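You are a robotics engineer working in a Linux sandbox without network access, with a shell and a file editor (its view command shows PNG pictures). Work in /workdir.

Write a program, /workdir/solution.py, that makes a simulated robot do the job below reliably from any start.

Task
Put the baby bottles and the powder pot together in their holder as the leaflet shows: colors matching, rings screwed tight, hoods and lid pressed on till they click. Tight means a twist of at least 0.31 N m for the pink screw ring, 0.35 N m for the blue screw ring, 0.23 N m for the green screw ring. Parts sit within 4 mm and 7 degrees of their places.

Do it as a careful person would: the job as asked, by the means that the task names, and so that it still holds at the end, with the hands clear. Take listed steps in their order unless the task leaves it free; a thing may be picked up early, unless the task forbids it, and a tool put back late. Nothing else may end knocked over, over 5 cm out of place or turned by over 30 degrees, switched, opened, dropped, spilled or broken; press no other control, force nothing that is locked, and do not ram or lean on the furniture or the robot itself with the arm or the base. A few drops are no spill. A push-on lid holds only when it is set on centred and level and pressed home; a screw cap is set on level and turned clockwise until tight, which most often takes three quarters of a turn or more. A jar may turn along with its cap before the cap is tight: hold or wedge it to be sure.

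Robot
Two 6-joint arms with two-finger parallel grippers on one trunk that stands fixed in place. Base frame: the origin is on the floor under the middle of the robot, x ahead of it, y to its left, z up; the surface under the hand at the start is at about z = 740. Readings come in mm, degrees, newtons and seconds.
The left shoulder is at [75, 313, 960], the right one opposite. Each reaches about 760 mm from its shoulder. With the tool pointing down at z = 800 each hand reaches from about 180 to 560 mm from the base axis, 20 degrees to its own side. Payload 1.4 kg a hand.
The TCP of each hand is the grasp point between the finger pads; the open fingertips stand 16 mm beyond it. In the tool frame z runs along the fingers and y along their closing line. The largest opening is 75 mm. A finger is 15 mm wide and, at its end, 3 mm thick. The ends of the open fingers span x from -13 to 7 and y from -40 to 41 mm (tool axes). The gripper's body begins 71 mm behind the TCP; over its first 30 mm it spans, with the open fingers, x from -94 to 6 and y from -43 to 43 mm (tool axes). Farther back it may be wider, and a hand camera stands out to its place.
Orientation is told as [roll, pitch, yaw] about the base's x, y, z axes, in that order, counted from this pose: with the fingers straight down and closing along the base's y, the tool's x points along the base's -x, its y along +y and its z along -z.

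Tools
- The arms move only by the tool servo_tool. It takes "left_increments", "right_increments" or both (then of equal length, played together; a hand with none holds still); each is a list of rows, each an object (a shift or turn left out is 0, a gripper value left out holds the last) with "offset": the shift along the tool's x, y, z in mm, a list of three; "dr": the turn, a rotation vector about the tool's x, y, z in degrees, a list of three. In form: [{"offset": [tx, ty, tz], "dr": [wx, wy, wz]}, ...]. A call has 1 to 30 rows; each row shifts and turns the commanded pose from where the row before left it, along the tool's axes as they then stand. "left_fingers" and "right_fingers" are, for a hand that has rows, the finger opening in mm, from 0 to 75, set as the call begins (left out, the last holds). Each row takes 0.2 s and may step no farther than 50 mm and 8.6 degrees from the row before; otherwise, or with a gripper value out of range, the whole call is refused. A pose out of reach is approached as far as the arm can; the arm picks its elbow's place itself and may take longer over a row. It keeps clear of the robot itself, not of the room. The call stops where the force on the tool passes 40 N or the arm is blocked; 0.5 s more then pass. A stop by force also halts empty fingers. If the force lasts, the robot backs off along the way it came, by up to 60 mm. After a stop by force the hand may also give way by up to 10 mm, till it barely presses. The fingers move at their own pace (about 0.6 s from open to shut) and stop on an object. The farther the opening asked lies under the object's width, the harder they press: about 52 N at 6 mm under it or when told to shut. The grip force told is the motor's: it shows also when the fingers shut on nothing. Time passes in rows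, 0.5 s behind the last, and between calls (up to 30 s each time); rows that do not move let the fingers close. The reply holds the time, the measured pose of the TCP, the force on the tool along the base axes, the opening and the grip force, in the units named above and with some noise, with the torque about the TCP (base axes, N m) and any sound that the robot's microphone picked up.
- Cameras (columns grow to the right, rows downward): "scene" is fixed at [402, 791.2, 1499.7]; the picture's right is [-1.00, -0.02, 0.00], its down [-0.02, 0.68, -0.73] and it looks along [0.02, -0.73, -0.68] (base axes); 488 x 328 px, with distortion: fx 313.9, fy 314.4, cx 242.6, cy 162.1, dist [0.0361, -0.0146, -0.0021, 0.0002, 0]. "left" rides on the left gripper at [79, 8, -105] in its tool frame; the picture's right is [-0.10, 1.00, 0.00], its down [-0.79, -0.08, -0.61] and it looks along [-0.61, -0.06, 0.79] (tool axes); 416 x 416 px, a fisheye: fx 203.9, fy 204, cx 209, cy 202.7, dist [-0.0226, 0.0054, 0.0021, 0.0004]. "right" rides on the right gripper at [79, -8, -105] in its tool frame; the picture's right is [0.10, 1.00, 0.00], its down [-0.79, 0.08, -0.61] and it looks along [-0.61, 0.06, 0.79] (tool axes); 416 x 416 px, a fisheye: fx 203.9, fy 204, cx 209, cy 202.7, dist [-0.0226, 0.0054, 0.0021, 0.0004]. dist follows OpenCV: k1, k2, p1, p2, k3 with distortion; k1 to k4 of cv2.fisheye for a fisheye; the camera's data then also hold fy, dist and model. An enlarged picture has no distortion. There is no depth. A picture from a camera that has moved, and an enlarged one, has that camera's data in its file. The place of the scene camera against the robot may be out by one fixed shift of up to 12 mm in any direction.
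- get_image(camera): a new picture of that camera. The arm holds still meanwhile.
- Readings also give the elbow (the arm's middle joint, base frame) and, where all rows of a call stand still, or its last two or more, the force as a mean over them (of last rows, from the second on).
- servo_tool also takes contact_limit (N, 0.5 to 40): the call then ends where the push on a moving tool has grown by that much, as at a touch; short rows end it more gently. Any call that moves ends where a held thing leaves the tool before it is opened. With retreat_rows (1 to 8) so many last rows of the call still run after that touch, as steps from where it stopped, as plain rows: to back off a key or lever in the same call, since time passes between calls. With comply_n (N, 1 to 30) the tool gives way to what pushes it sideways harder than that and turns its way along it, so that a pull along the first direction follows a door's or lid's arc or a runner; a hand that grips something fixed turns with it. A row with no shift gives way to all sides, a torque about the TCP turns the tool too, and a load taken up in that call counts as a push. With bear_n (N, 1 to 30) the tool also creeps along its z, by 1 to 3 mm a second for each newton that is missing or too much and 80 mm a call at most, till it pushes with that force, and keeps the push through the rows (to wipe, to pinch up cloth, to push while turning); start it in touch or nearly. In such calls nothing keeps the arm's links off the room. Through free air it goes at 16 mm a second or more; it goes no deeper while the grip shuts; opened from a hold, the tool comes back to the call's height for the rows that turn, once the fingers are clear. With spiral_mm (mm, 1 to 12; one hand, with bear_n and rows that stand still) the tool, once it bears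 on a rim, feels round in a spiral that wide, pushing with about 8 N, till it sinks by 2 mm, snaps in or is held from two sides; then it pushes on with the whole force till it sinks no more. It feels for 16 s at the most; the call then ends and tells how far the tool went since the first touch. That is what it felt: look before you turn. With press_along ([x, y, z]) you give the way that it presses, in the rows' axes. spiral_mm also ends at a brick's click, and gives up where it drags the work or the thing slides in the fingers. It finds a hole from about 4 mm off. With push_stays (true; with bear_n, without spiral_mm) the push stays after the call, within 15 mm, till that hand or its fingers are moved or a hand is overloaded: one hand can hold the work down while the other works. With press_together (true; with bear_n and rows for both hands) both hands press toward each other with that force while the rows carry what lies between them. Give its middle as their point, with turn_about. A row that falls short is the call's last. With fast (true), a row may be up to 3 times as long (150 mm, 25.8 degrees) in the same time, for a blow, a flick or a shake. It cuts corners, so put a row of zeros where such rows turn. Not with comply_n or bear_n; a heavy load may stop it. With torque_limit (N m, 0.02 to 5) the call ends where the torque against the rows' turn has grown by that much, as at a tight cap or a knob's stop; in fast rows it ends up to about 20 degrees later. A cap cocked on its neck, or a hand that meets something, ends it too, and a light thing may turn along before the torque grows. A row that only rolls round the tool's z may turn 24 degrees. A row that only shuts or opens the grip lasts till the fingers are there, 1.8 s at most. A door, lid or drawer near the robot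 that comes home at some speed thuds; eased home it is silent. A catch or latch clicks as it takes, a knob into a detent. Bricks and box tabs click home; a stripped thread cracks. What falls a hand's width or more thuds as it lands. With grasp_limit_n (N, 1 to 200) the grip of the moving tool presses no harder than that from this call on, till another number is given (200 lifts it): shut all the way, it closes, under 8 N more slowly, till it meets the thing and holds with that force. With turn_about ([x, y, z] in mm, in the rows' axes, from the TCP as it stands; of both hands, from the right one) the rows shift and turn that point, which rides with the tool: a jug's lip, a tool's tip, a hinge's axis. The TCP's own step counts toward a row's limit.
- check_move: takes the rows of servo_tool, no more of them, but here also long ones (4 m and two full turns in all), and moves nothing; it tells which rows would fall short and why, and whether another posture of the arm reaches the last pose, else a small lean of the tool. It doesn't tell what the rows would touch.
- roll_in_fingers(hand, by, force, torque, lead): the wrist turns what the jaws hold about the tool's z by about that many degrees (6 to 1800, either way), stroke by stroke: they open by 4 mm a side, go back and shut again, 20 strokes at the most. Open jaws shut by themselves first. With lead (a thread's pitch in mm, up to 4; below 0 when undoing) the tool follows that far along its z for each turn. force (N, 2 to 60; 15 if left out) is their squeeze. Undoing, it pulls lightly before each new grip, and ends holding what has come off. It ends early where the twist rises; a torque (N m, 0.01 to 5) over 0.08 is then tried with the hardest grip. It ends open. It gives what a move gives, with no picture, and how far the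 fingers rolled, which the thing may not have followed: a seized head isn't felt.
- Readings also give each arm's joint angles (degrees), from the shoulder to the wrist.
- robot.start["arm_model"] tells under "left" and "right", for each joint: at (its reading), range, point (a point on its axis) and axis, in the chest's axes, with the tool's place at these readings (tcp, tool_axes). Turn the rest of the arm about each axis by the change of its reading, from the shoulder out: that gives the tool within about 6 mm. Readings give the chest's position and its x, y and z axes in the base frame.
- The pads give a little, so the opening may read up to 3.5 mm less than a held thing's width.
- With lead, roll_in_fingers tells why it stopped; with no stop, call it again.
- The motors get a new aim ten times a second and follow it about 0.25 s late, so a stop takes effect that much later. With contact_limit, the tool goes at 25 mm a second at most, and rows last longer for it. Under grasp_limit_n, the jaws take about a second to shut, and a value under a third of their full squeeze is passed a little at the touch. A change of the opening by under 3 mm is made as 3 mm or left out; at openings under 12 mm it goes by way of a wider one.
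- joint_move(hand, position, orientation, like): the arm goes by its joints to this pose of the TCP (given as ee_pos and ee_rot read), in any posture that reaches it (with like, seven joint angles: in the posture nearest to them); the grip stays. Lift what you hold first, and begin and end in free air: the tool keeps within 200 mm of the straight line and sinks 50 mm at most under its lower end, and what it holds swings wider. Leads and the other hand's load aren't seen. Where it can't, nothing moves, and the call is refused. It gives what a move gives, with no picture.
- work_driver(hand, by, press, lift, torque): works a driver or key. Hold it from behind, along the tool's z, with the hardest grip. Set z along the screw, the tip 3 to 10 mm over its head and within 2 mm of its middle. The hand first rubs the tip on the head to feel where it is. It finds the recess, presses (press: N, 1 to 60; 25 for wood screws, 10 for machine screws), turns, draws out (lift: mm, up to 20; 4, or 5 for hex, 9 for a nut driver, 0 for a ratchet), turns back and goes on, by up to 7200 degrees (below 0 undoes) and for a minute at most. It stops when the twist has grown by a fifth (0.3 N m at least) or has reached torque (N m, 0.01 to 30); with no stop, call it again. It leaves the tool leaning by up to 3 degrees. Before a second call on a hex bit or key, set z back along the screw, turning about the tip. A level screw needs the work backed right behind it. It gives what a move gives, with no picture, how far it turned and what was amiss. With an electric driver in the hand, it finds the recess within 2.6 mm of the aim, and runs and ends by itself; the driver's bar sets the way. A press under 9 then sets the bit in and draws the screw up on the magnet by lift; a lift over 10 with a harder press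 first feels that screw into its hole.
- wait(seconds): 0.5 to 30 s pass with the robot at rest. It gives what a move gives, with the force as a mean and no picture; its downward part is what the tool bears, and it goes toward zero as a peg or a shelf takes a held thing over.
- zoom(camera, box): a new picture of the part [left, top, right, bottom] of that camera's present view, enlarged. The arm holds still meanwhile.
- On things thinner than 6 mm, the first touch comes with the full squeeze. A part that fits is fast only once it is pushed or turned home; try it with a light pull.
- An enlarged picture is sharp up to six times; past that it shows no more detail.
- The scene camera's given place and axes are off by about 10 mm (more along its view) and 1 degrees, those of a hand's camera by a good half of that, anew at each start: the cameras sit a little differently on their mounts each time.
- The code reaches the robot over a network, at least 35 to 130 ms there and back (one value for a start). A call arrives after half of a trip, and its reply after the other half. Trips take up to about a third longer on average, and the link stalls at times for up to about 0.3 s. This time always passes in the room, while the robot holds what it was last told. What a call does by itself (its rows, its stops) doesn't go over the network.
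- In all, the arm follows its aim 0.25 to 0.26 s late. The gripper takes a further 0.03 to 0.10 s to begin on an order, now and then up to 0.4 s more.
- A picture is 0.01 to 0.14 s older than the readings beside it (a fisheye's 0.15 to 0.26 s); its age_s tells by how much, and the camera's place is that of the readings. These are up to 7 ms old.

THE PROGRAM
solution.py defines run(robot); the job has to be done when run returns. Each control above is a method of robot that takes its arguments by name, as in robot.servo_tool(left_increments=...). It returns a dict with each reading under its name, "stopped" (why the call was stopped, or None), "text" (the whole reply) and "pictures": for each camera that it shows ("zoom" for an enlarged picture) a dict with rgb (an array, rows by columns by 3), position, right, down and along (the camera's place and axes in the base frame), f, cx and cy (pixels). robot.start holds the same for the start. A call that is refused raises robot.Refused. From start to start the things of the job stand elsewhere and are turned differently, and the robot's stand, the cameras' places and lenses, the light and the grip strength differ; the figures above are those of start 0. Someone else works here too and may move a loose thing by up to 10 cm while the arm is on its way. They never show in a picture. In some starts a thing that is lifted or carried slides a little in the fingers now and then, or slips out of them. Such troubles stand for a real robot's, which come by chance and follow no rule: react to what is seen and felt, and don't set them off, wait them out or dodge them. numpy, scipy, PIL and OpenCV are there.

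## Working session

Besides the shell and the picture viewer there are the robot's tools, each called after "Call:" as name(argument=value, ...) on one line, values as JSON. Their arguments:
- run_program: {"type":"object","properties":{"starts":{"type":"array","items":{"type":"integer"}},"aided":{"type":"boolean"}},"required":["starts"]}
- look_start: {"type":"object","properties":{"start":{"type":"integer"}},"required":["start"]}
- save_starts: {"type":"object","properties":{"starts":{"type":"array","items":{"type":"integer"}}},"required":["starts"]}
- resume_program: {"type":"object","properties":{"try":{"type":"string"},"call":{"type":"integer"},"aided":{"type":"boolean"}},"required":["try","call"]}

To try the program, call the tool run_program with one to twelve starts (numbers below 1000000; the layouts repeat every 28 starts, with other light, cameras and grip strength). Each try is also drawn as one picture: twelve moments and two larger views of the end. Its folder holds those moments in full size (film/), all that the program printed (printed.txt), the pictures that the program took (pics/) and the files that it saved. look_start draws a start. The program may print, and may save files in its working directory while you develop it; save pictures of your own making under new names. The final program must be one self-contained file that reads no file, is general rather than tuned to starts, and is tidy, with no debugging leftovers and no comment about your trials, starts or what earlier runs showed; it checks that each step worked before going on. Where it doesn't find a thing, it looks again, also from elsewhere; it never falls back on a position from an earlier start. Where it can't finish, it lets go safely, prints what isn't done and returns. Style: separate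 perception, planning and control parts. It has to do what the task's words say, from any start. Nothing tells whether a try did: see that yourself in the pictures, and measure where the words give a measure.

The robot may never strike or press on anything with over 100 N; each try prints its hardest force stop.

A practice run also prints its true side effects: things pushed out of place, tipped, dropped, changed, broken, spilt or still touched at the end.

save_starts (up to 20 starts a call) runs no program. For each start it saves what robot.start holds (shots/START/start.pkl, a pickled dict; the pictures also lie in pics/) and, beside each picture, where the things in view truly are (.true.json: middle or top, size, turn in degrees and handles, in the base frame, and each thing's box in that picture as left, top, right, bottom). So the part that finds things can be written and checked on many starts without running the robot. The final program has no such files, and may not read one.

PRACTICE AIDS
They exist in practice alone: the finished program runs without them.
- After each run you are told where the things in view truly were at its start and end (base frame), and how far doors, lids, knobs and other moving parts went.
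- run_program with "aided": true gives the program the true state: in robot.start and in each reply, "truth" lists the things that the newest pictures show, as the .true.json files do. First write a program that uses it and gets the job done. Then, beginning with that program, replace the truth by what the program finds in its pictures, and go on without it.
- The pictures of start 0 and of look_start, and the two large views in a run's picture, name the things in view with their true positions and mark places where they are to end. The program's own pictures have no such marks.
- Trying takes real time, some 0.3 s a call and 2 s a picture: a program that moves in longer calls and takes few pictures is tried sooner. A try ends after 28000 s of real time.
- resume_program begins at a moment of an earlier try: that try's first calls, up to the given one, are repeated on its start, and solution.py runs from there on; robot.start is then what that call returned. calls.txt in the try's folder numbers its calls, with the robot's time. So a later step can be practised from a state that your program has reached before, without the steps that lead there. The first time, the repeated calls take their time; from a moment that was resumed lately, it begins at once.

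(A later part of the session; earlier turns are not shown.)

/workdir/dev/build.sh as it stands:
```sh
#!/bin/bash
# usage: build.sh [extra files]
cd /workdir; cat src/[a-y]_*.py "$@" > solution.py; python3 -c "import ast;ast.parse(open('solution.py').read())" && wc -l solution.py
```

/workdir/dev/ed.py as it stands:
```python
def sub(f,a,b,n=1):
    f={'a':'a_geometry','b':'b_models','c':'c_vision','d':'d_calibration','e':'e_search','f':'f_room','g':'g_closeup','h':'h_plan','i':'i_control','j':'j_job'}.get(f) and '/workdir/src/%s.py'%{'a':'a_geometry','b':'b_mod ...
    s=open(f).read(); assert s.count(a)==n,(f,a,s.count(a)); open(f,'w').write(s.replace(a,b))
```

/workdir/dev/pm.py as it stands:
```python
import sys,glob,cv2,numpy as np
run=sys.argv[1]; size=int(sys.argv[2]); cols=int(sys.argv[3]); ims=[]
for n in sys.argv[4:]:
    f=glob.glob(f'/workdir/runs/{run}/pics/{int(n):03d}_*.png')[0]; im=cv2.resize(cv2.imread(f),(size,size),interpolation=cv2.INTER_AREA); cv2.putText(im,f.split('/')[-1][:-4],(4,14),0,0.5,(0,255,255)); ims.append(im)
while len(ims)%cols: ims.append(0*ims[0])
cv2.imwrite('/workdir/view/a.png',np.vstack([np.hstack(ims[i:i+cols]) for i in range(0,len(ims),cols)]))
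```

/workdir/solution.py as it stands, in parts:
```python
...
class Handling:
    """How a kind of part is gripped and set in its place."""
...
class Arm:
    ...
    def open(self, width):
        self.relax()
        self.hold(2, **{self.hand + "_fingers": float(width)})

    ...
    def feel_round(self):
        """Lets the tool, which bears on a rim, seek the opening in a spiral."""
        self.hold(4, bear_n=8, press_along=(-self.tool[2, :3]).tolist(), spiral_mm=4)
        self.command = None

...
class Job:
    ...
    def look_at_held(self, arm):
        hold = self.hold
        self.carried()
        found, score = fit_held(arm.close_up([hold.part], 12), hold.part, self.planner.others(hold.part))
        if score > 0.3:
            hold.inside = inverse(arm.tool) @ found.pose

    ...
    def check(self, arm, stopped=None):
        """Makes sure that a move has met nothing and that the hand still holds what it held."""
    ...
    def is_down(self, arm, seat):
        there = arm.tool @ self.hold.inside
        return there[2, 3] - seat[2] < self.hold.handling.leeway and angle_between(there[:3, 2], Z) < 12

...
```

```bash
cd /workdir; sed -n 120,168p exp/z_log.py
```

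```text
Body.move = _move
_centre = Arm.centre
def _logged_centre(self, point, target, within, *more):
    a = (target - apply(self.tool, point)).round(1); c = _S['calls']; _centre(self, point, target, within, *more)
    log('centre', a, '->', (target - apply(self.tool, point)).round(1), _S['calls'] - c)
Arm.centre = _logged_centre
_step = Job.step
def _logged_step(self):
    state = {k: v for k, v in self.__dict__.items() if k not in ('body', 'arms')}
    arms = {h: {k: v for k, v in a.__dict__.items() if k != 'body'} for h, a in self.arms.items()}
    def plain(o):
        return o
    if not os.path.exists('room.pkl'): pickle.dump(self.planner.room.__dict__, open('room.pkl', 'wb'))
    P = self.parts
    pickle.dump(dict(parts=[(p.kind, p.colour, p.pose, P.index(p.well) if p.well else None, p in self.fast, self.hops[p]) for p in P], front=self.planner.front,
                     failures=dict(self.failures), surveys=self.surveys, unsure=self.unsure, holder_set=self.holder_set,
                     arms={h: dict(model=dict(a.model.__dict__), lens=dict(a.lens.__dict__), q=a.q, slack=a.slack, droop=a.droop, trail=a.trail) for h, a in self.arms.items()}),
                open('state_%d.pkl' % _S['calls'], 'wb'))
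    log('=== step, cpu %.0f' % _time.process_time())
    if STOP_AT and STOP_AT(self): return False
    return _step(self)
Job.step = _logged_step
STOP_AT = lambda job: sum(job.failures.values()) > 7; RESUME = None; AIDED = True
def _resumed(robot, folder, call):
    st = pickle.load(open(f'{folder}/state_{call}.pkl', 'rb')); first = robot.start
    start = pickle.load(open('/workdir/shots/0/start.pkl', 'rb'))
    robot.start = dict(robot.wait(seconds=0.5), pictures=start['pictures']); job = Job(robot); _S['calls'] = call + 1
    for h, a in job.arms.items():
        d = st['arms'][h]; a.model.__dict__.update(d['model']); a.lens.__dict__.update(d['lens']); a.slack, a.droop, a.trail = d['slack'], d['droop'], d['trail']
    job.parts[:] = [Part(*p[:3]) for p in st['parts']]
    for p, (_, _, _, w, fast, hops) in zip(job.parts, st['parts']):
        p.well = None if w is None else job.parts[w]; job.hops[p] = hops
        if fast: job.fast.add(p)
    room = Room.__new__(Room); room.__dict__ = pickle.load(open(f'{folder}/room.pkl', 'rb'))
    job.planner = Planner({h: a.model for h, a in job.arms.items()}, room, job.parts); job.planner.front = st['front']
    job.surveys, job.unsure, job.holder_set = st['surveys'], st['unsure'], st['holder_set']
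    job.take_stock = lambda: None
    return job
def run(robot):
    job = _resumed(robot, *RESUME) if RESUME else Job(robot); _S['job'] = job
    try: job.assemble()
    except Mishap as mishap: print(f"Stopping: {mishap}")
    except Exception: traceback.print_exc(file=_LOG); _LOG.flush(); print(traceback.format_exc()[-900:])
    job.report(); print('time %.0f calls %d cpu %.0f' % (job.body.reply['time'], _S['calls'], _time.process_time()))
import sys as _sys, builtins as _b
def print(*a, **k):
    e = _sys.exc_info()[1]
    if e is not None and not isinstance(e, Mishap) and 'file' not in k: _b.print('UNEXPECTED', traceback.format_exc()[-1500:], file=_LOG, flush=True); _b.print('UNEXPECTED', end=' ')
    _b.print(*a, **k)
```

```bash
cd /workdir; dev/build.sh; cp solution.py bak/solution_078pre.py; n=$(grep -n "FORCED DROP green ring" runs/077_start145/log.txt | cut -d: -f1); sed -n "$((n-14)),$((n+75))p" runs/077_start145/log.txt | cut -c1-210
```

```text
2905 solution.py
1027.2 #617      centre [ -0.4  -1.  -11.3] -> [  0.7   1.7 -11.4] 2
1028.6 #619      before d[-1 -3] tilt 0/0 z873
1032.6 #622      REST asked 11.9 went 7.8 datum -7.3 F [-1.8, -0.9, 1.0] foot z 864.8
1034.5 #623      . r 6 grasp_limit_n=8 right_fingers=22.0 T[ 362.4 -108.   884.2] yaw -30 lean 0 F [0.0, -0.33, 1.14] M [0.01, 0.02, 0.01] w 24.0 gf 4.5   
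1034.5 #624      SLIDE True z 8.9 1.6 lean 0 q3 91 w 22.4 24.0 gf 4.5 | d[-1 -3] tilt 0/0 z873 | d[0 1] tilt 0/0 z865
1034.5 #624      lower_on -> ([ 362.  -107.9  870.3], True) 
1037.4 #626    inspect R amber teat@[ 360.1 -107.5  873. ]/0 [ 362.  -107.9  863.3]
1037.4 #627      ~ fit_tilted pic234 amber teat@[ 360.8 -108.5  873.1]/0 d[-1.2 -0.6  1.8] score 0.91 [rubber teat [361.0, -110.0, 883.0] yaw 7.0 tilt 0 z[865.0, 901.0]]
1037.4 #627  === step, cpu 210
1037.4 #627  take R Carry(right green ring@[ 516.5 -224.9  755. ]/0 lean 12 -> seat [359.  53. 864.] lean 12 cost 1.6)
1041.0 #631    ~ judge pic236 Sight 0.91 green ring@[ 517.4 -224.2  755.6]/0 d[0.9 0.7 0.6] [green screw ring [516.0, -226.0, 751.0] yaw -85.0 tilt 0 z[740.0, 761.0]]
1046.5 #634    centre [ 1.9 -1.5  1.1] -> [-1.6 -0.6  0.3] 1
1046.5 #634    DESC [ 1.6  0.6 -0.3] q3 75 droop [-0.1  0.  -0.3 -0.1  0.1  0.2] calls 3 grace 0.0
1048.7 #635    . r 6 grasp_limit_n=45 right_fingers=0.0 T[ 517.5 -224.1  759.4] yaw 9 lean 13 F [1.0, 0.49, 0.38] M [-0.01, 0.04, 0.01] w 51.2 gf 43.0   
1049.9 #636    FORCED DROP green ring
1055.4 #639    . r 6 grasp_limit_n=45 right_fingers=0.0 T[ 519.1 -223.7  807.4] yaw 9 lean 13 F [0.31, 0.22, -0.86] M [0.0, 0.0, 0.01] w 0.0 gf 4.0   
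1055.4 #639    MISHAP it slipped out of the fingers
1055.4 #639  let_go
1056.9 #640  === step, cpu 211
1056.9 #640  look_round
1098.3 #673    HOLDER -1 [array([ 360., -108.,  748.]), array([362., 132., 748.])] -> [array([ 360., -108.,  748.]), array([362., 132., 748.])] [bottle holder [360.0, 12.0, 757.0] yaw 90.0 tilt 0 z[740.0, 774.0
1098.3 #673  take R Carry(right green ring@[ 517.4 -224.2  755. ]/0 lean -5 -> seat [361.  52. 864.] lean -5 cost 2.3)
1113.6 #677    ~ judge pic258 Sight 0.88 green ring@[ 519.4 -224.4  756. ]/0 d[ 2.  -0.2  1. ] [green screw ring [517.0, -225.0, 751.0] yaw -85.0 tilt 0 z[740.0, 761.0]]
1118.0 #679    centre [1.  0.9 0.8] -> [1.  0.9 0.8] 0
1118.0 #679    DESC [-1.  -0.9 -0.8] q3 56 droop [ 0.1  0.4 -0.3 -0.1 -0.  -0. ] calls 2 grace 0.0
1120.4 #680    . r 6 grasp_limit_n=45 right_fingers=0.0 T[ 518.6 -225.9  758.1] yaw -60 lean -5 F [-2.13, -0.59, 1.54] M [-0.02, 0.0, 0.02] w 50.6 gf 40.8   
1122.0 #681    take -> True 
1122.0 #681  seat R green well@[361.2  51.8 768. ]/0
1122.0 #681    sight_seat R green well@[361.2  51.8 768. ]/0
1125.7 #683      look_at_held R
1125.7 #684        ~ fit_tilted pic260 green ring@[335.2   8.6 942.5]/1 d[ 0.1  0.3 -0.3] score 0.94 [green screw ring [334.0, 8.0, 938.0] yaw -95.0 tilt 1 z[927.0, 949.0]]
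1125.7 #684        look_at_held -> None inside [-0.5  0.3 17.4] axis [   9.   -1. -100.]
1125.7 #685      ~ fit_parts pic261 ['bottle', 'vent', 'teat'] Fit q0.63 s1.00 d[ 0.1  0.2 -0.7]
1125.7 #685      ~ overlap teat 0.75
1125.7 #685      sight_seat -> T[361.3  51.1 872.4] yaw -70 lean -5 
1125.7 #685    lower_on R green well@[361.  52. 768.]/0 T[361.3  51.1 872.4] yaw -70 lean -5 0.00
1129.6 #687      ~ fit_tilted pic262 green ring@[362.4  52.4 936.7]/0 d[0.  0.  0.1] score 0.90 [green screw ring [362.0, 53.0, 932.0] yaw -96.0 tilt 1 z[921.0, 943.0]]
1129.6 #687      ~ fit_parts pic262 ['bottle', 'vent', 'teat'] Fit q0.52 s0.52 d[ 1.1  0.4 -1.1]
1129.6 #687      GATE pic262 ring prior [361.11, 52.24, 855.01] d [ 1.1  0.4 -1.1]
1132.5 #689      ~ fit_tilted pic263 green ring@[362.5  54.  889.3]/0 d[-0.  -0.  -0.1] score 0.86 [green screw ring [363.0, 53.0, 885.0] yaw -95.0 tilt 1 z[874.0, 896.0]]
1132.5 #689      ~ fit_parts pic263 ['bottle', 'vent', 'teat'] Fit q0.69 s0.38 d[-1.5  0.1 -1. ]
1132.5 #689      GATE pic263 ring prior [362.21, 52.65, 855.01] d [-1.5  0.1 -1. ]
1134.5 #690      centre [ -1.8  -1.3 -20.4] -> [ -0.3  -0.4 -19.9] 1
1138.2 #692      . push r 5 T[361.6  52.4 879. ] yaw -69 lean -6 F [1.0, -0.7, 11.1] w 50.2  
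1138.2 #692        is_down False
1138.2 #692        lowered [0.7 0.9 7.7]
1155.0 #693      . r 4 bear_n=8 spiral_mm=4 T[361.1  52.2 878.6] yaw -69 lean -6 F [-0.13, -0.87, 9.17] M [-0.05, -0.06, 0.01] w 50.2 gf 40.7   {'the right tool went since the first touch': [0.9, -0.7, 0.0]}
1155.0 #693        is_down False
1155.0 #693        lowered [0.2 0.9 7.3]
1155.0 #693      lower_on -> ([360.7  52.7 854. ], False) 
1157.3 #695    sight_seat R green well@[361.  52. 768.]/0
1159.2 #697      look_at_held R
1159.2 #698        ~ fit_tilted pic265 green ring@[332.5   7.3 931.5]/1 d[ 0.  -0.1 -5.7] score 0.84 [green screw ring [332.0, 7.0, 927.0] yaw -96.0 tilt 1 z[915.0, 938.0]]
1159.2 #698        look_at_held -> None inside [-1.4  0.3 23. ] axis [ 12.  -0. -99.]
1159.2 #699      ~ fit_parts pic266 ['bottle', 'vent', 'teat'] Fit q0.14 s1.00 d[-11.8   2.4   1.3]
1163.1 #701      look_at_held R
1163.1 #702        ~ fit_tilted pic268 green ring@[386.9  12.2 938.5]/1 d[ 0.  -0.  -0.1] score 0.84 [green screw ring [387.0, 12.0, 934.0] yaw -96.0 tilt 1 z[923.0, 946.0]]
1163.1 #702        look_at_held -> None inside [-1.5  0.3 23.1] axis [ 11.  -0. -99.]
1163.1 #703      ~ fit_parts pic269 ['bottle', 'vent', 'teat'] Fit q0.09 s1.00 d[-0.2 -0.1  2. ]
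1166.5 #705      look_at_held R
1166.5 #706        ~ fit_tilted pic271 green ring@[317.   26.9 973.3]/1 d[-0.  0.  0.] score 0.83 [green screw ring [316.0, 27.0, 969.0] yaw -96.0 tilt 1 z[958.0, 980.0]]
1166.5 #706        look_at_held -> None inside [-1.4  0.3 23. ] axis [ 11.   0. -99.]
1166.5 #707      ~ fit_parts pic272 ['bottle', 'vent', 'teat'] Fit q0.14 s1.00 d[-1.6 -0.1 -0.1]
1169.3 #709      look_at_held R
1169.3 #710        ~ fit_tilted pic274 green ring@[358.1   1.  971.3]/0 d[ 0. -0. -0.] score 0.84 [green screw ring [359.0, 1.0, 967.0] yaw -96.0 tilt 1 z[956.0, 978.0]]
1169.3 #710        look_at_held -> None inside [-1.5  0.3 23.1] axis [ 12.   0. -99.]
1169.3 #711      ~ fit_parts pic275 ['bottle', 'vent', 'teat'] Fit q0.04 s1.00 d[-1.7 -0.3  1.2]
1169.3 #711      MISHAP the amber teat is not where it was seen before
1169.3 #711    MISHAP the amber teat is not where it was seen before
1169.3 #711  let_go
1169.3 #711    put_away R
1174.2 #712      SHORT {'right': array([-0.8, -5.1, -2. ,  4.7, -7.6, -0.4])} {'right': array([ 1.2, 54.7, 55.2, 72.3, 75.9, 68.5])}
1174.2 #712      MISHAP the right arm was stopped
1174.2 #712    put_aside R
1177.1 #714      put_down_here R
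1179.1 #715        . r 7 contact_limit=8 T[ 476.4 -214.1  862.2] yaw -69 lean -14 F [-2.4, -0.1, -0.4] M [0.0, -0.02, -0.03] w 50.2 gf 40.4  stopped in row 3 (right hand): the force on the tool changed by as mu
1184.0 #719  === step, cpu 230
1184.0 #719  look_round
1226.9 #752    HOLDER -1 [array([ 360., -108.,  748.]), array([361., 132., 748.])] -> [array([ 360., -108.,  748.]), array([361., 132., 748.])] [bottle holder [360.0, 12.0, 757.0] yaw 90.0 tilt 0 z[740.0, 774.0
1226.9 #752  take R Carry(right pink ring@[ 564.8 -300.   755. ]/0 lean 2 -> seat [ 360. -108.  864.] lean 2 cost 1.5)
1264.4 #756    ~ judge pic297 Sight 0.94 pink ring@[ 565.3 -301.2  756.1]/0 d[ 0.6 -1.2  1.1] [pink screw ring [564.0, -301.0, 751.0] yaw 175.0 tilt 0 z[740.0, 761.0]]
1273.7 #761    centre [ 3.3 -0.6  1. ] -> [ 0.  -0.2  1.6] 3
1273.7 #761    DESC [-0.   0.2 -1.6] q3 53 droop [ 0.1  0.3 -0.2 -0.2  0.2 -0.1] calls 5 grace 0.0
1276.0 #762    . r 6 grasp_limit_n=45 right_fingers=0.0 T[ 564.9 -300.9  757.8] yaw -109 lean 3 F [-1.34, 0.06, 0.32] M [-0.02, -0.05, 0.01] w 50.6 gf 42.4   
1277.6 #763    take -> True 
1277.6 #763  seat R pink well@[ 360.4 -108.   768. ]/0
1277.6 #763    sight_seat R pink well@[ 360.4 -108.   768. ]/0
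1280.4 #765      look_at_held R
1280.4 #766        ~ fit_tilted pic299 pink ring@[ 407.4 -133.3  940.8]/0 d[ 0.3 -0.1  0.3] score 0.97 [pink screw ring [407.0, -133.0, 936.0] yaw -155.0 tilt 0 z[925.0, 947.0]]
1280.4 #766        look_at_held -> None inside [ 0.3  0.3 16.4] axis [  -4.   -0. -100.]
```

```bash
cd /workdir; cat dev/s2.py | head -30; cd dev; for r in 077 075 074; do python3 s2.py ring $r; done 2>&1 | cut -c1-170; grep -n -A22 "^HANDLING" ../src/*.py | cut -c1-170
```

```text
import glob,re,collections,sys
for r in sorted(glob.glob('/workdir/runs/0[67]*_start*')):
    if r.split('/')[-1][:3] not in sys.argv[2:]: continue
    kind=None;out=[]
    for l in open(r+'/log.txt'):
        m=re.search(r'take . Carry\(\w+ (\w+) (\w+)@',l)
        if m: kind=m[2]
        if kind!=sys.argv[1]: continue
        m=re.search(r'lower_on . .*yaw (-?\d+) lean (-?\d+)',l)
        if m: out.append('| y%s l%s'%(m[1],m[2]))
        m=re.search(r'lowered (\[.*\])',l)
        if m: out.append(re.sub(r'\s+',' ',m[1]).replace('[ ','['))
        if re.search('snap|click',l): out.append('CLICK')
    print(r.split('/')[-1][:3],r.split('start')[-1],' '.join(out)[:260])
077 125 | y-35 l-8 [0.2 -0.2 1.9] [0.2 -0.2 1.9] | y89 l-6 [-0.6 0.7 2. ] [-0.6 0.7 2. ] | y-29 l5 [0.4 -0.4 1.3] [0.4 -0.4 1.3]
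077 129 | y-54 l-7 [-2.4 2.5 13.2] [-3.8 0.8 4.7] | y-19 l5 [-0.4 1.4 1.1] [-0.4 1.4 1.1] | y0 l28 [3.9 4.8 11.3] [4.6 5.5 10.9] | y4 l29 [0.4 0.2 -0.3] [0.4 0.2 -0.3]
077 130 
077 133 | y-10 l12 [2.8 2.8 12.4] [3.3 1.4 11.7] | y-5 l12 [-0.1 0.9 1.2] [-0.1 0.9 1.2] | y-40 l15 [4.7 -5.3 11.2] [5. -5.6 11.2] | y-40 l16 [2.8 -3.6 10.6] [3.4 -4.2 10
077 136 | y30 l12 [-0.2 0.1 1. ] [-0.2 0.1 1. ] | y20 l3 [0.6 -0.4 0.2] [0.6 -0.4 0.2] | y10 l10 [0.8 1. -1.4] [0.8 1. -1.4]
077 143 | y0 l12 [0.6 0.2 1.2] [0.6 0.2 1.2] | y29 l17 [0.2 -1. 1.1] [0.2 -1. 1.1] | y19 l7 [-0.2 2.2 1.1] [-0.2 2.2 1.1]
077 145 | y-70 l-5 [0.7 0.9 7.7] [0.2 0.9 7.3] | y-79 l2 [1.9 0.4 1.5] [1.9 0.4 1.5] | y-20 l11 [0.4 -0.1 0.6] [0.4 -0.1 0.6]
077 155 | y-44 l-5 [-0.2 -0.1 0.7] [-0.2 -0.1 0.7] | y-20 l2 [-0.7 0.1 2.4] [-0.7 0.1 2.4] | y80 l2 [-0.9 -0. 0.9] [-0.9 -0. 0.9]
075 113 | y0 l2 [0.9 0. 1.5] [0.9 0. 1.5] | y0 l-1 [-0.4 0. 0.8] [-0.4 0. 0.8] | y10 l21 [-0.1 -0.7 0.7] [-0.1 -0.7 0.7]
075 118 | y-30 l2 [0.6 -1. -0.4] [0.6 -1. -0.4] | y40 l4 [-0.9 0.4 1.8] [-0.9 0.4 1.8] | y-49 l0 [-0.2 0.1 1.3] [-0.2 0.1 1.3]
075 120 | y79 l7 [1.1 1.6 11.2] [-1.4 -1.2 3.6] | y90 l4 [0.6 1. 0.8] [0.6 1. 0.8] | y-60 l4 [1.2 0.5 0.9] [1.2 0.5 0.9]
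075 121 | y-30 l5 [0.5 0.4 1.4] [0.5 0.4 1.4] | y-10 l7 [-0.6 0.3 -0.3] [-0.6 0.3 -0.3] | y-30 l5 [-0. -0. 0.8] [-0. -0. 0.8]
075 127 | y5 l9 [0.7 2. 12.9] [1.1 1.8 12.7] | y5 l10 [-0.9 -0.4 1.7] [-0.9 -0.4 1.7] | y-20 l4 [0.9 -0.6 0.9] [0.9 -0.6 0.9] | y90 l2 [-0. 0.5 -1.2] [-0. 0.5 -1.2]
075 131 | y0 l2 [0.4 0. 1.6] [0.4 0. 1.6] | y9 l7 [1. 0.1 1.9] [1. 0.1 1.9] | y-30 l2 [-0.3 0.2 0.8] [-0.3 0.2 0.8]
075 138 | y0 l2 [0.2 1.2 1.8] [0.2 1.2 1.8] | y-4 l9 [0.9 1.9 13. ] [1. 2. 12.4] | y-4 l10 [-0.8 0.6 2. ] [-0.8 0.6 2. ] | y-140 l-4 [4.2 -2.9 14.5] [3.8 -3.8 15.2] | y-1
075 162 | y19 l2 [0.3 -2.1 1. ] [0.3 -2.1 1. ] | y-9 l2 [-0. -1.7 -0.4] [-0. -1.7 -0.4] | y0 l4 [0.7 1.1 1.1] [0.7 1.1 1.1]
074 112 | y-60 l1 [0.6 -0.4 0.9] [0.6 -0.4 0.9] | y-44 l11 [-1.1 0.9 1.2] [-1.1 0.9 1.2] | y9 l7 [3.7 3.9 13.1] [5.4 3.3 13.7] | y9 l8 [0.2 -0. 1.9] [0.2 -0. 1.9]
074 122 | y0 l5 [1.3 -0.2 1.1] [1.3 -0.2 1.1] | y9 l28 [1. -0.1 0.7] [1. -0.1 0.7] | y10 l-1 [3.5 1.6 12.2] [3.3 1.4 12.8] | y10 l0 [-0.4 -0.1 -1. ] [-0.4 -0.1 -1. ]
074 126 | y29 l9 [-0.6 0.6 1. ] [-0.6 0.6 1. ] | y-60 l14 [-0.5 -0.6 0.6] [-0.5 -0.6 0.6] | y-10 l24 [1.4 -0.4 0.9] [1.4 -0.4 0.9]
074 134 | y19 l2 [-0.5 -0.3 0.7] [-0.5 -0.3 0.7] | y-10 l0 [0.9 -0.5 -0.1] [0.9 -0.5 -0.1] | y0 l5 [-0.1 0.2 0.5] [-0.1 0.2 0.5]
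074 144 | y-40 l2 [0.8 0. 0.7] [0.8 0. 0.7] | y9 l-1 [1.1 0.4 0.4] [1.1 0.4 0.4] | y-10 l22 [0.2 0.7 0.6] [0.2 0.7 0.6]
074 147 | y-29 l6 [0.1 0.4 0.3] [0.1 0.4 0.3] | y-80 l1 [0.2 0. 1.7] [0.2 0. 1.7] | y-99 l3 [1.5 -0. -0.8] [1.5 -0. -0.8]
074 152 | y-20 l5 [0.5 -0.2 1.6] [0.5 -0.2 1.6] | y15 l12 [-0.1 0.1 1.5] [-0.1 0.1 1.5] | y-10 l2 [0.1 0.9 2.1] [0.1 0.9 2.1]
074 184 | y35 l14 [0.6 -1.1 1. ] [0.6 -1.1 1. ] | y-10 l5 [-1.4 0.1 1.8] [-1.4 0.1 1.8] | y0 l7 [2.2 2. 13.6] [2.6 1.5 13.8] | y0 l7 [-0.8 -0.6 1.5] [-0.8 -0.6 1.5]
../src/h_plan.py:48:HANDLING = {
../src/h_plan.py-49-    "bottle": Handling(72.0, 8.0, 0.0, 51.3, 68, 40, 0.0, 30, 55, 12.0, 28),
../src/h_plan.py-50-    "pot": Handling(40.0, 8.0, 30.0, 51.5, 68, 40, 0.0, 30, 55, 12.0, 28),
../src/h_plan.py-51-    "vent": Handling(87.5, 8.0, 0.0, 33.5, 48, 22, 8.0, 9, 100, 5.0, 40, ((-110, 135),)),
../src/h_plan.py-52-    "teat": Handling(9.0, 10.5, 9.0, 22.4, 44, 8, 7.0, 10, 33, 5.5, 9, least=22.0, give=2.4, care=2.5),
../src/h_plan.py-53-    "ring": Handling(7.0, 10.5, 2.5, 51.3, 66, 45, 6.4, 16, 62, 6.5, 15),
../src/h_plan.py-54-    "feeder": Handling(107.5, 8.0, 96.0, 51.3, 66, 59, 0.0, 30, 55, 12.0, 22),
../src/h_plan.py-55-    "hood": Handling(24.0, 6.0, 10.0, 50.3, 66, 40, 0.0, 13, 56, 7.5, 14, give=8.0, care=1.6, push=25.0),
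../src/h_plan.py-56-    "lid": Handling(7.0, 10.5, 2.5, 51.3, 66, 59, 0.0, 13, 40, 6.0, 14, care=1.6, push=25.0, bias=1.3),
../src/h_plan.py-57-    "well": Handling(12.0, 8.0, 5.0, 63.7, 74, 59, 0.0, 0, 45, 0.0, 45),
../src/h_plan.py-58-}
../src/h_plan.py-59-# Grips that only serve to bring a part out of a tight or a far place: a vent's tube, its head with the very
../src/h_plan.py-60-# fingertips, a ring's collar, a teat's tip, and the side of what has fallen over.
../src/h_plan.py-61-SPARE_GRIPS = {
../src/h_plan.py-62-    **{kind: [replace(HANDLING[kind], leans=((-135, -62.5), (72.5, 135)))] for kind in ROLLING},
../src/h_plan.py-63-    "vent": [Handling(48.0, 11.5, 0.0, 7.4, 24, 22, 0.0, 0, 0, 0.0, 45, ((-135, -65), (82.5, 135))),
../src/h_plan.py-64-             *(replace(HANDLING["vent"], depth=10.5, opening=45, skew=skew) for skew in (-12.0, 12.0))],
../src/h_plan.py-65-    "ring": [Handling(18.0, 11.5, 16.0, 43.0, 58, 25, 0.0, 0, 0, 0.0, 45, ((-60, 57.5),))],
../src/h_plan.py-66-    "teat": [Handling(29.0, 11.0, 0.0, 10.0, 32, 8, 0.0, 0, 0, 0.0, 45, give=6.0)],
../src/h_plan.py-67-}
../src/h_plan.py-68-# The second hand's grip on a feeder's body while the ring is tightened.
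../src/h_plan.py-69-STEADYING = Handling(42.0, 1.0, 0.0, 51.3, 75, 59, 0.0, 0, 0, 0.0, 0, ((-90, -90),))
../src/h_plan.py-70-
```

```bash
cd /workdir; python3 dev/pm.py 077_start145 400 3 262 263 264 265 266 267; echo done
```

```text
doneTraceback (most recent call last):
  File "/workdir/dev/pm.py", line 4, in <module>
    f=glob.glob(f'/workdir/runs/{run}/pics/{int(n):03d}_*.png')[0]; im=cv2.resize(cv2.imread(f),(size,size),interpolation=cv2.INTER_AREA); cv2.putText(im,f.split('/')[-1][:-4],(4,14),0,0.5,(0,255,255)); ims.append(im)
      ~~~~~~~~~~~~~~~~~~~~~~~~~~~~~~~~~~~~~~~~~~~~~~~~~~~~~~~~~^^^
IndexError: list index out of range
```

```bash
cd /workdir; ls runs/077_start145/pics | head -5;  ls runs/077_start145/pics | wc -l; cat dev/lk.py | head -30; cd dev; python3 lk.py 077_start145 262 263 264 265 266 267
```

```text
000_left.json
000_left.png
000_right.json
000_right.png
000_scene.json
710
import sys; sys.path.insert(0,'/workdir/dev')
from lib import *
# usage: lk.py run n n n ...   (raw pictures with the model's parts drawn in; suffix r = raw only)
L=looks(sys.argv[1]); ims=[]
for a in sys.argv[2:]:
    n=int(a.rstrip('r')); x=[l for l in L if l['n']==n][0]; pic,P=revive(x)
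    k=480/pic.rgb.shape[1]
    im=draw(pic,[] if a.endswith('r') else [p for p in P if length(p.centre-pic.eye)<420],k=k,others=P)
    cv2.putText(im,a,(4,14),0,0.5,(255,255,0)); ims.append(im[:480,:480])
while len(ims)%3 and len(ims)>3: ims.append(0*ims[0])
rows=[np.hstack(ims[i:i+3]) for i in range(0,len(ims),3)]
Image.fromarray(np.vstack(rows)).save('/workdir/view/a.png')
```

View /workdir/view/a.png

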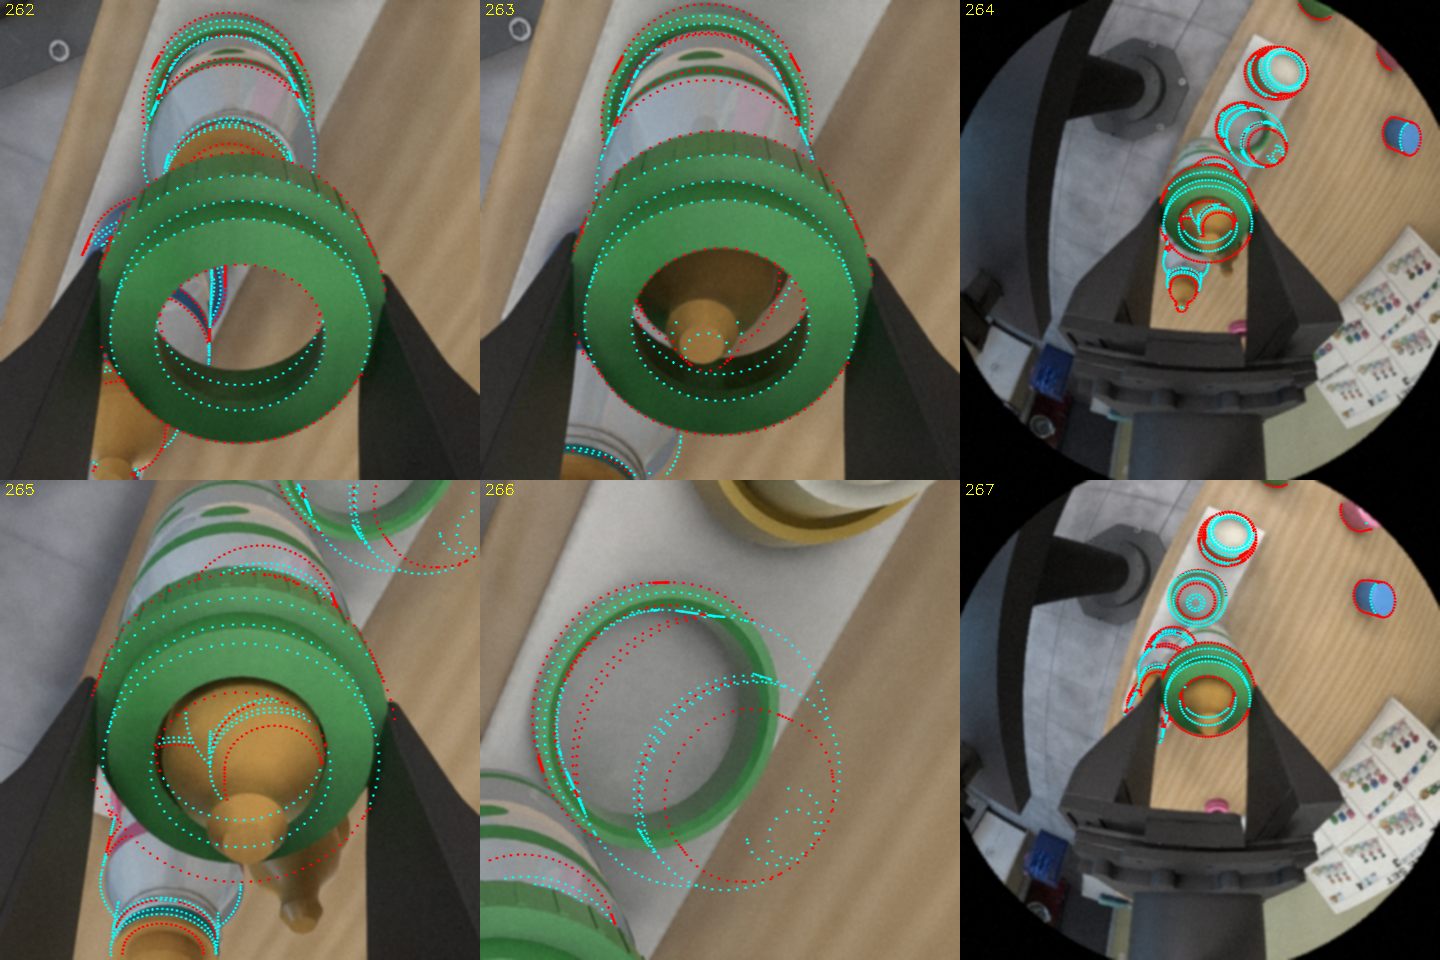

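```bash
cd /workdir/dev; cat > e90.py <<'EOF'
from ed import sub
sub('j', '''                arm.feel_round()
                self.check(arm)
        return seat, self.is_down(arm, seat)
''', '''                arm.feel_round()
                self.check(arm)
        if kind == "ring" and not self.is_down(arm, seat):   # it may be on its thread, and have slid in the fingers
            self.look_at_held(arm)
        return seat, self.is_down(arm, seat)
''')
sub('h', '"ring": Handling(7.0, 10.5, 2.5, 51.3, 66, 45, 6.4, 16, 62, 6.5, 15)', '"ring": Handling(7.0, 10.5, 2.5, 51.3, 66, 45, 6.4, 16, 62, 7.5, 15)')
EOF
PYTHONPATH=. python3 e90.py; cd ..; grep -n "leeway" src/*.py | cut -c1-160; grep -n -A22 "^def fit_held" src/g_closeup.py; dev/build.sh; rm -rf src_078; cp -r src src_078; cp solution.py bak/solution_078.py; python3 -c "import ast;ast.parse(open('solution.py').read())"
```

```text
src/h_plan.py:29:    leeway: float   # how far over that it may seem to be when it is in its place
src/j_job.py:396:        return there[2, 3] - seat[2] < self.hold.handling.leeway and angle_between(there[:3, 2], Z) < 12
src/j_job.py:447:        high = miss[2] > HANDLING[part.kind].leeway + 2 and part.kind not in ("ring", "teat")
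70:def fit_held(picture, part, others):
71-    """The part as it truly sits between the fingers, where it may have slid, swung and been squashed."""
72-    axes, pivot = picture.tool[:3, :3], apply(picture.tool, 8.0 * Z)
73-    across = axes[:, 1] @ part.pose[:3, :3]
74-    soft = 0.6 * part.shape.soft < picture.opening < part.shape.soft - 0.8
75-    give = 1 - (picture.opening + 0.8) / part.shape.soft if soft else 0.0
76-    squash = pose(rotation=np.eye(3) - give * np.outer(across, across))
77-
78-    def fitted(angle, search, spread, swing):
79-        guess = part.at(turned(part.pose, turn(angle * axes[:, 1]), pivot) @ squash)
80-        found, score = fit_tilted(picture, guess, others, search, spread, swing, axes, pivot)
81-        return part.at(found.pose @ np.linalg.inv(squash)), score
82-
83-    vent, teat = part.kind == "vent", part.kind == "teat"
84-    best = fitted(0, 6.0, (3, 1, 2), 12.0 if vent else (0.7, 0.7 if teat else 3, 0.7))
85-    for angle in (0, -12, 12, -26, 26):
86-        if best[1] < 0.6:
87-            found, score = fitted(angle, 16.0, (10, 1, 10), 12.0 if vent else (2, 6, 2))
88-            best = max(best, (found, score - 0.2), key=lambda option: option[1])
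89-    return best
90-
91-
92-def fit_seated(picture, part, others, enough):
2907 solution.py
```

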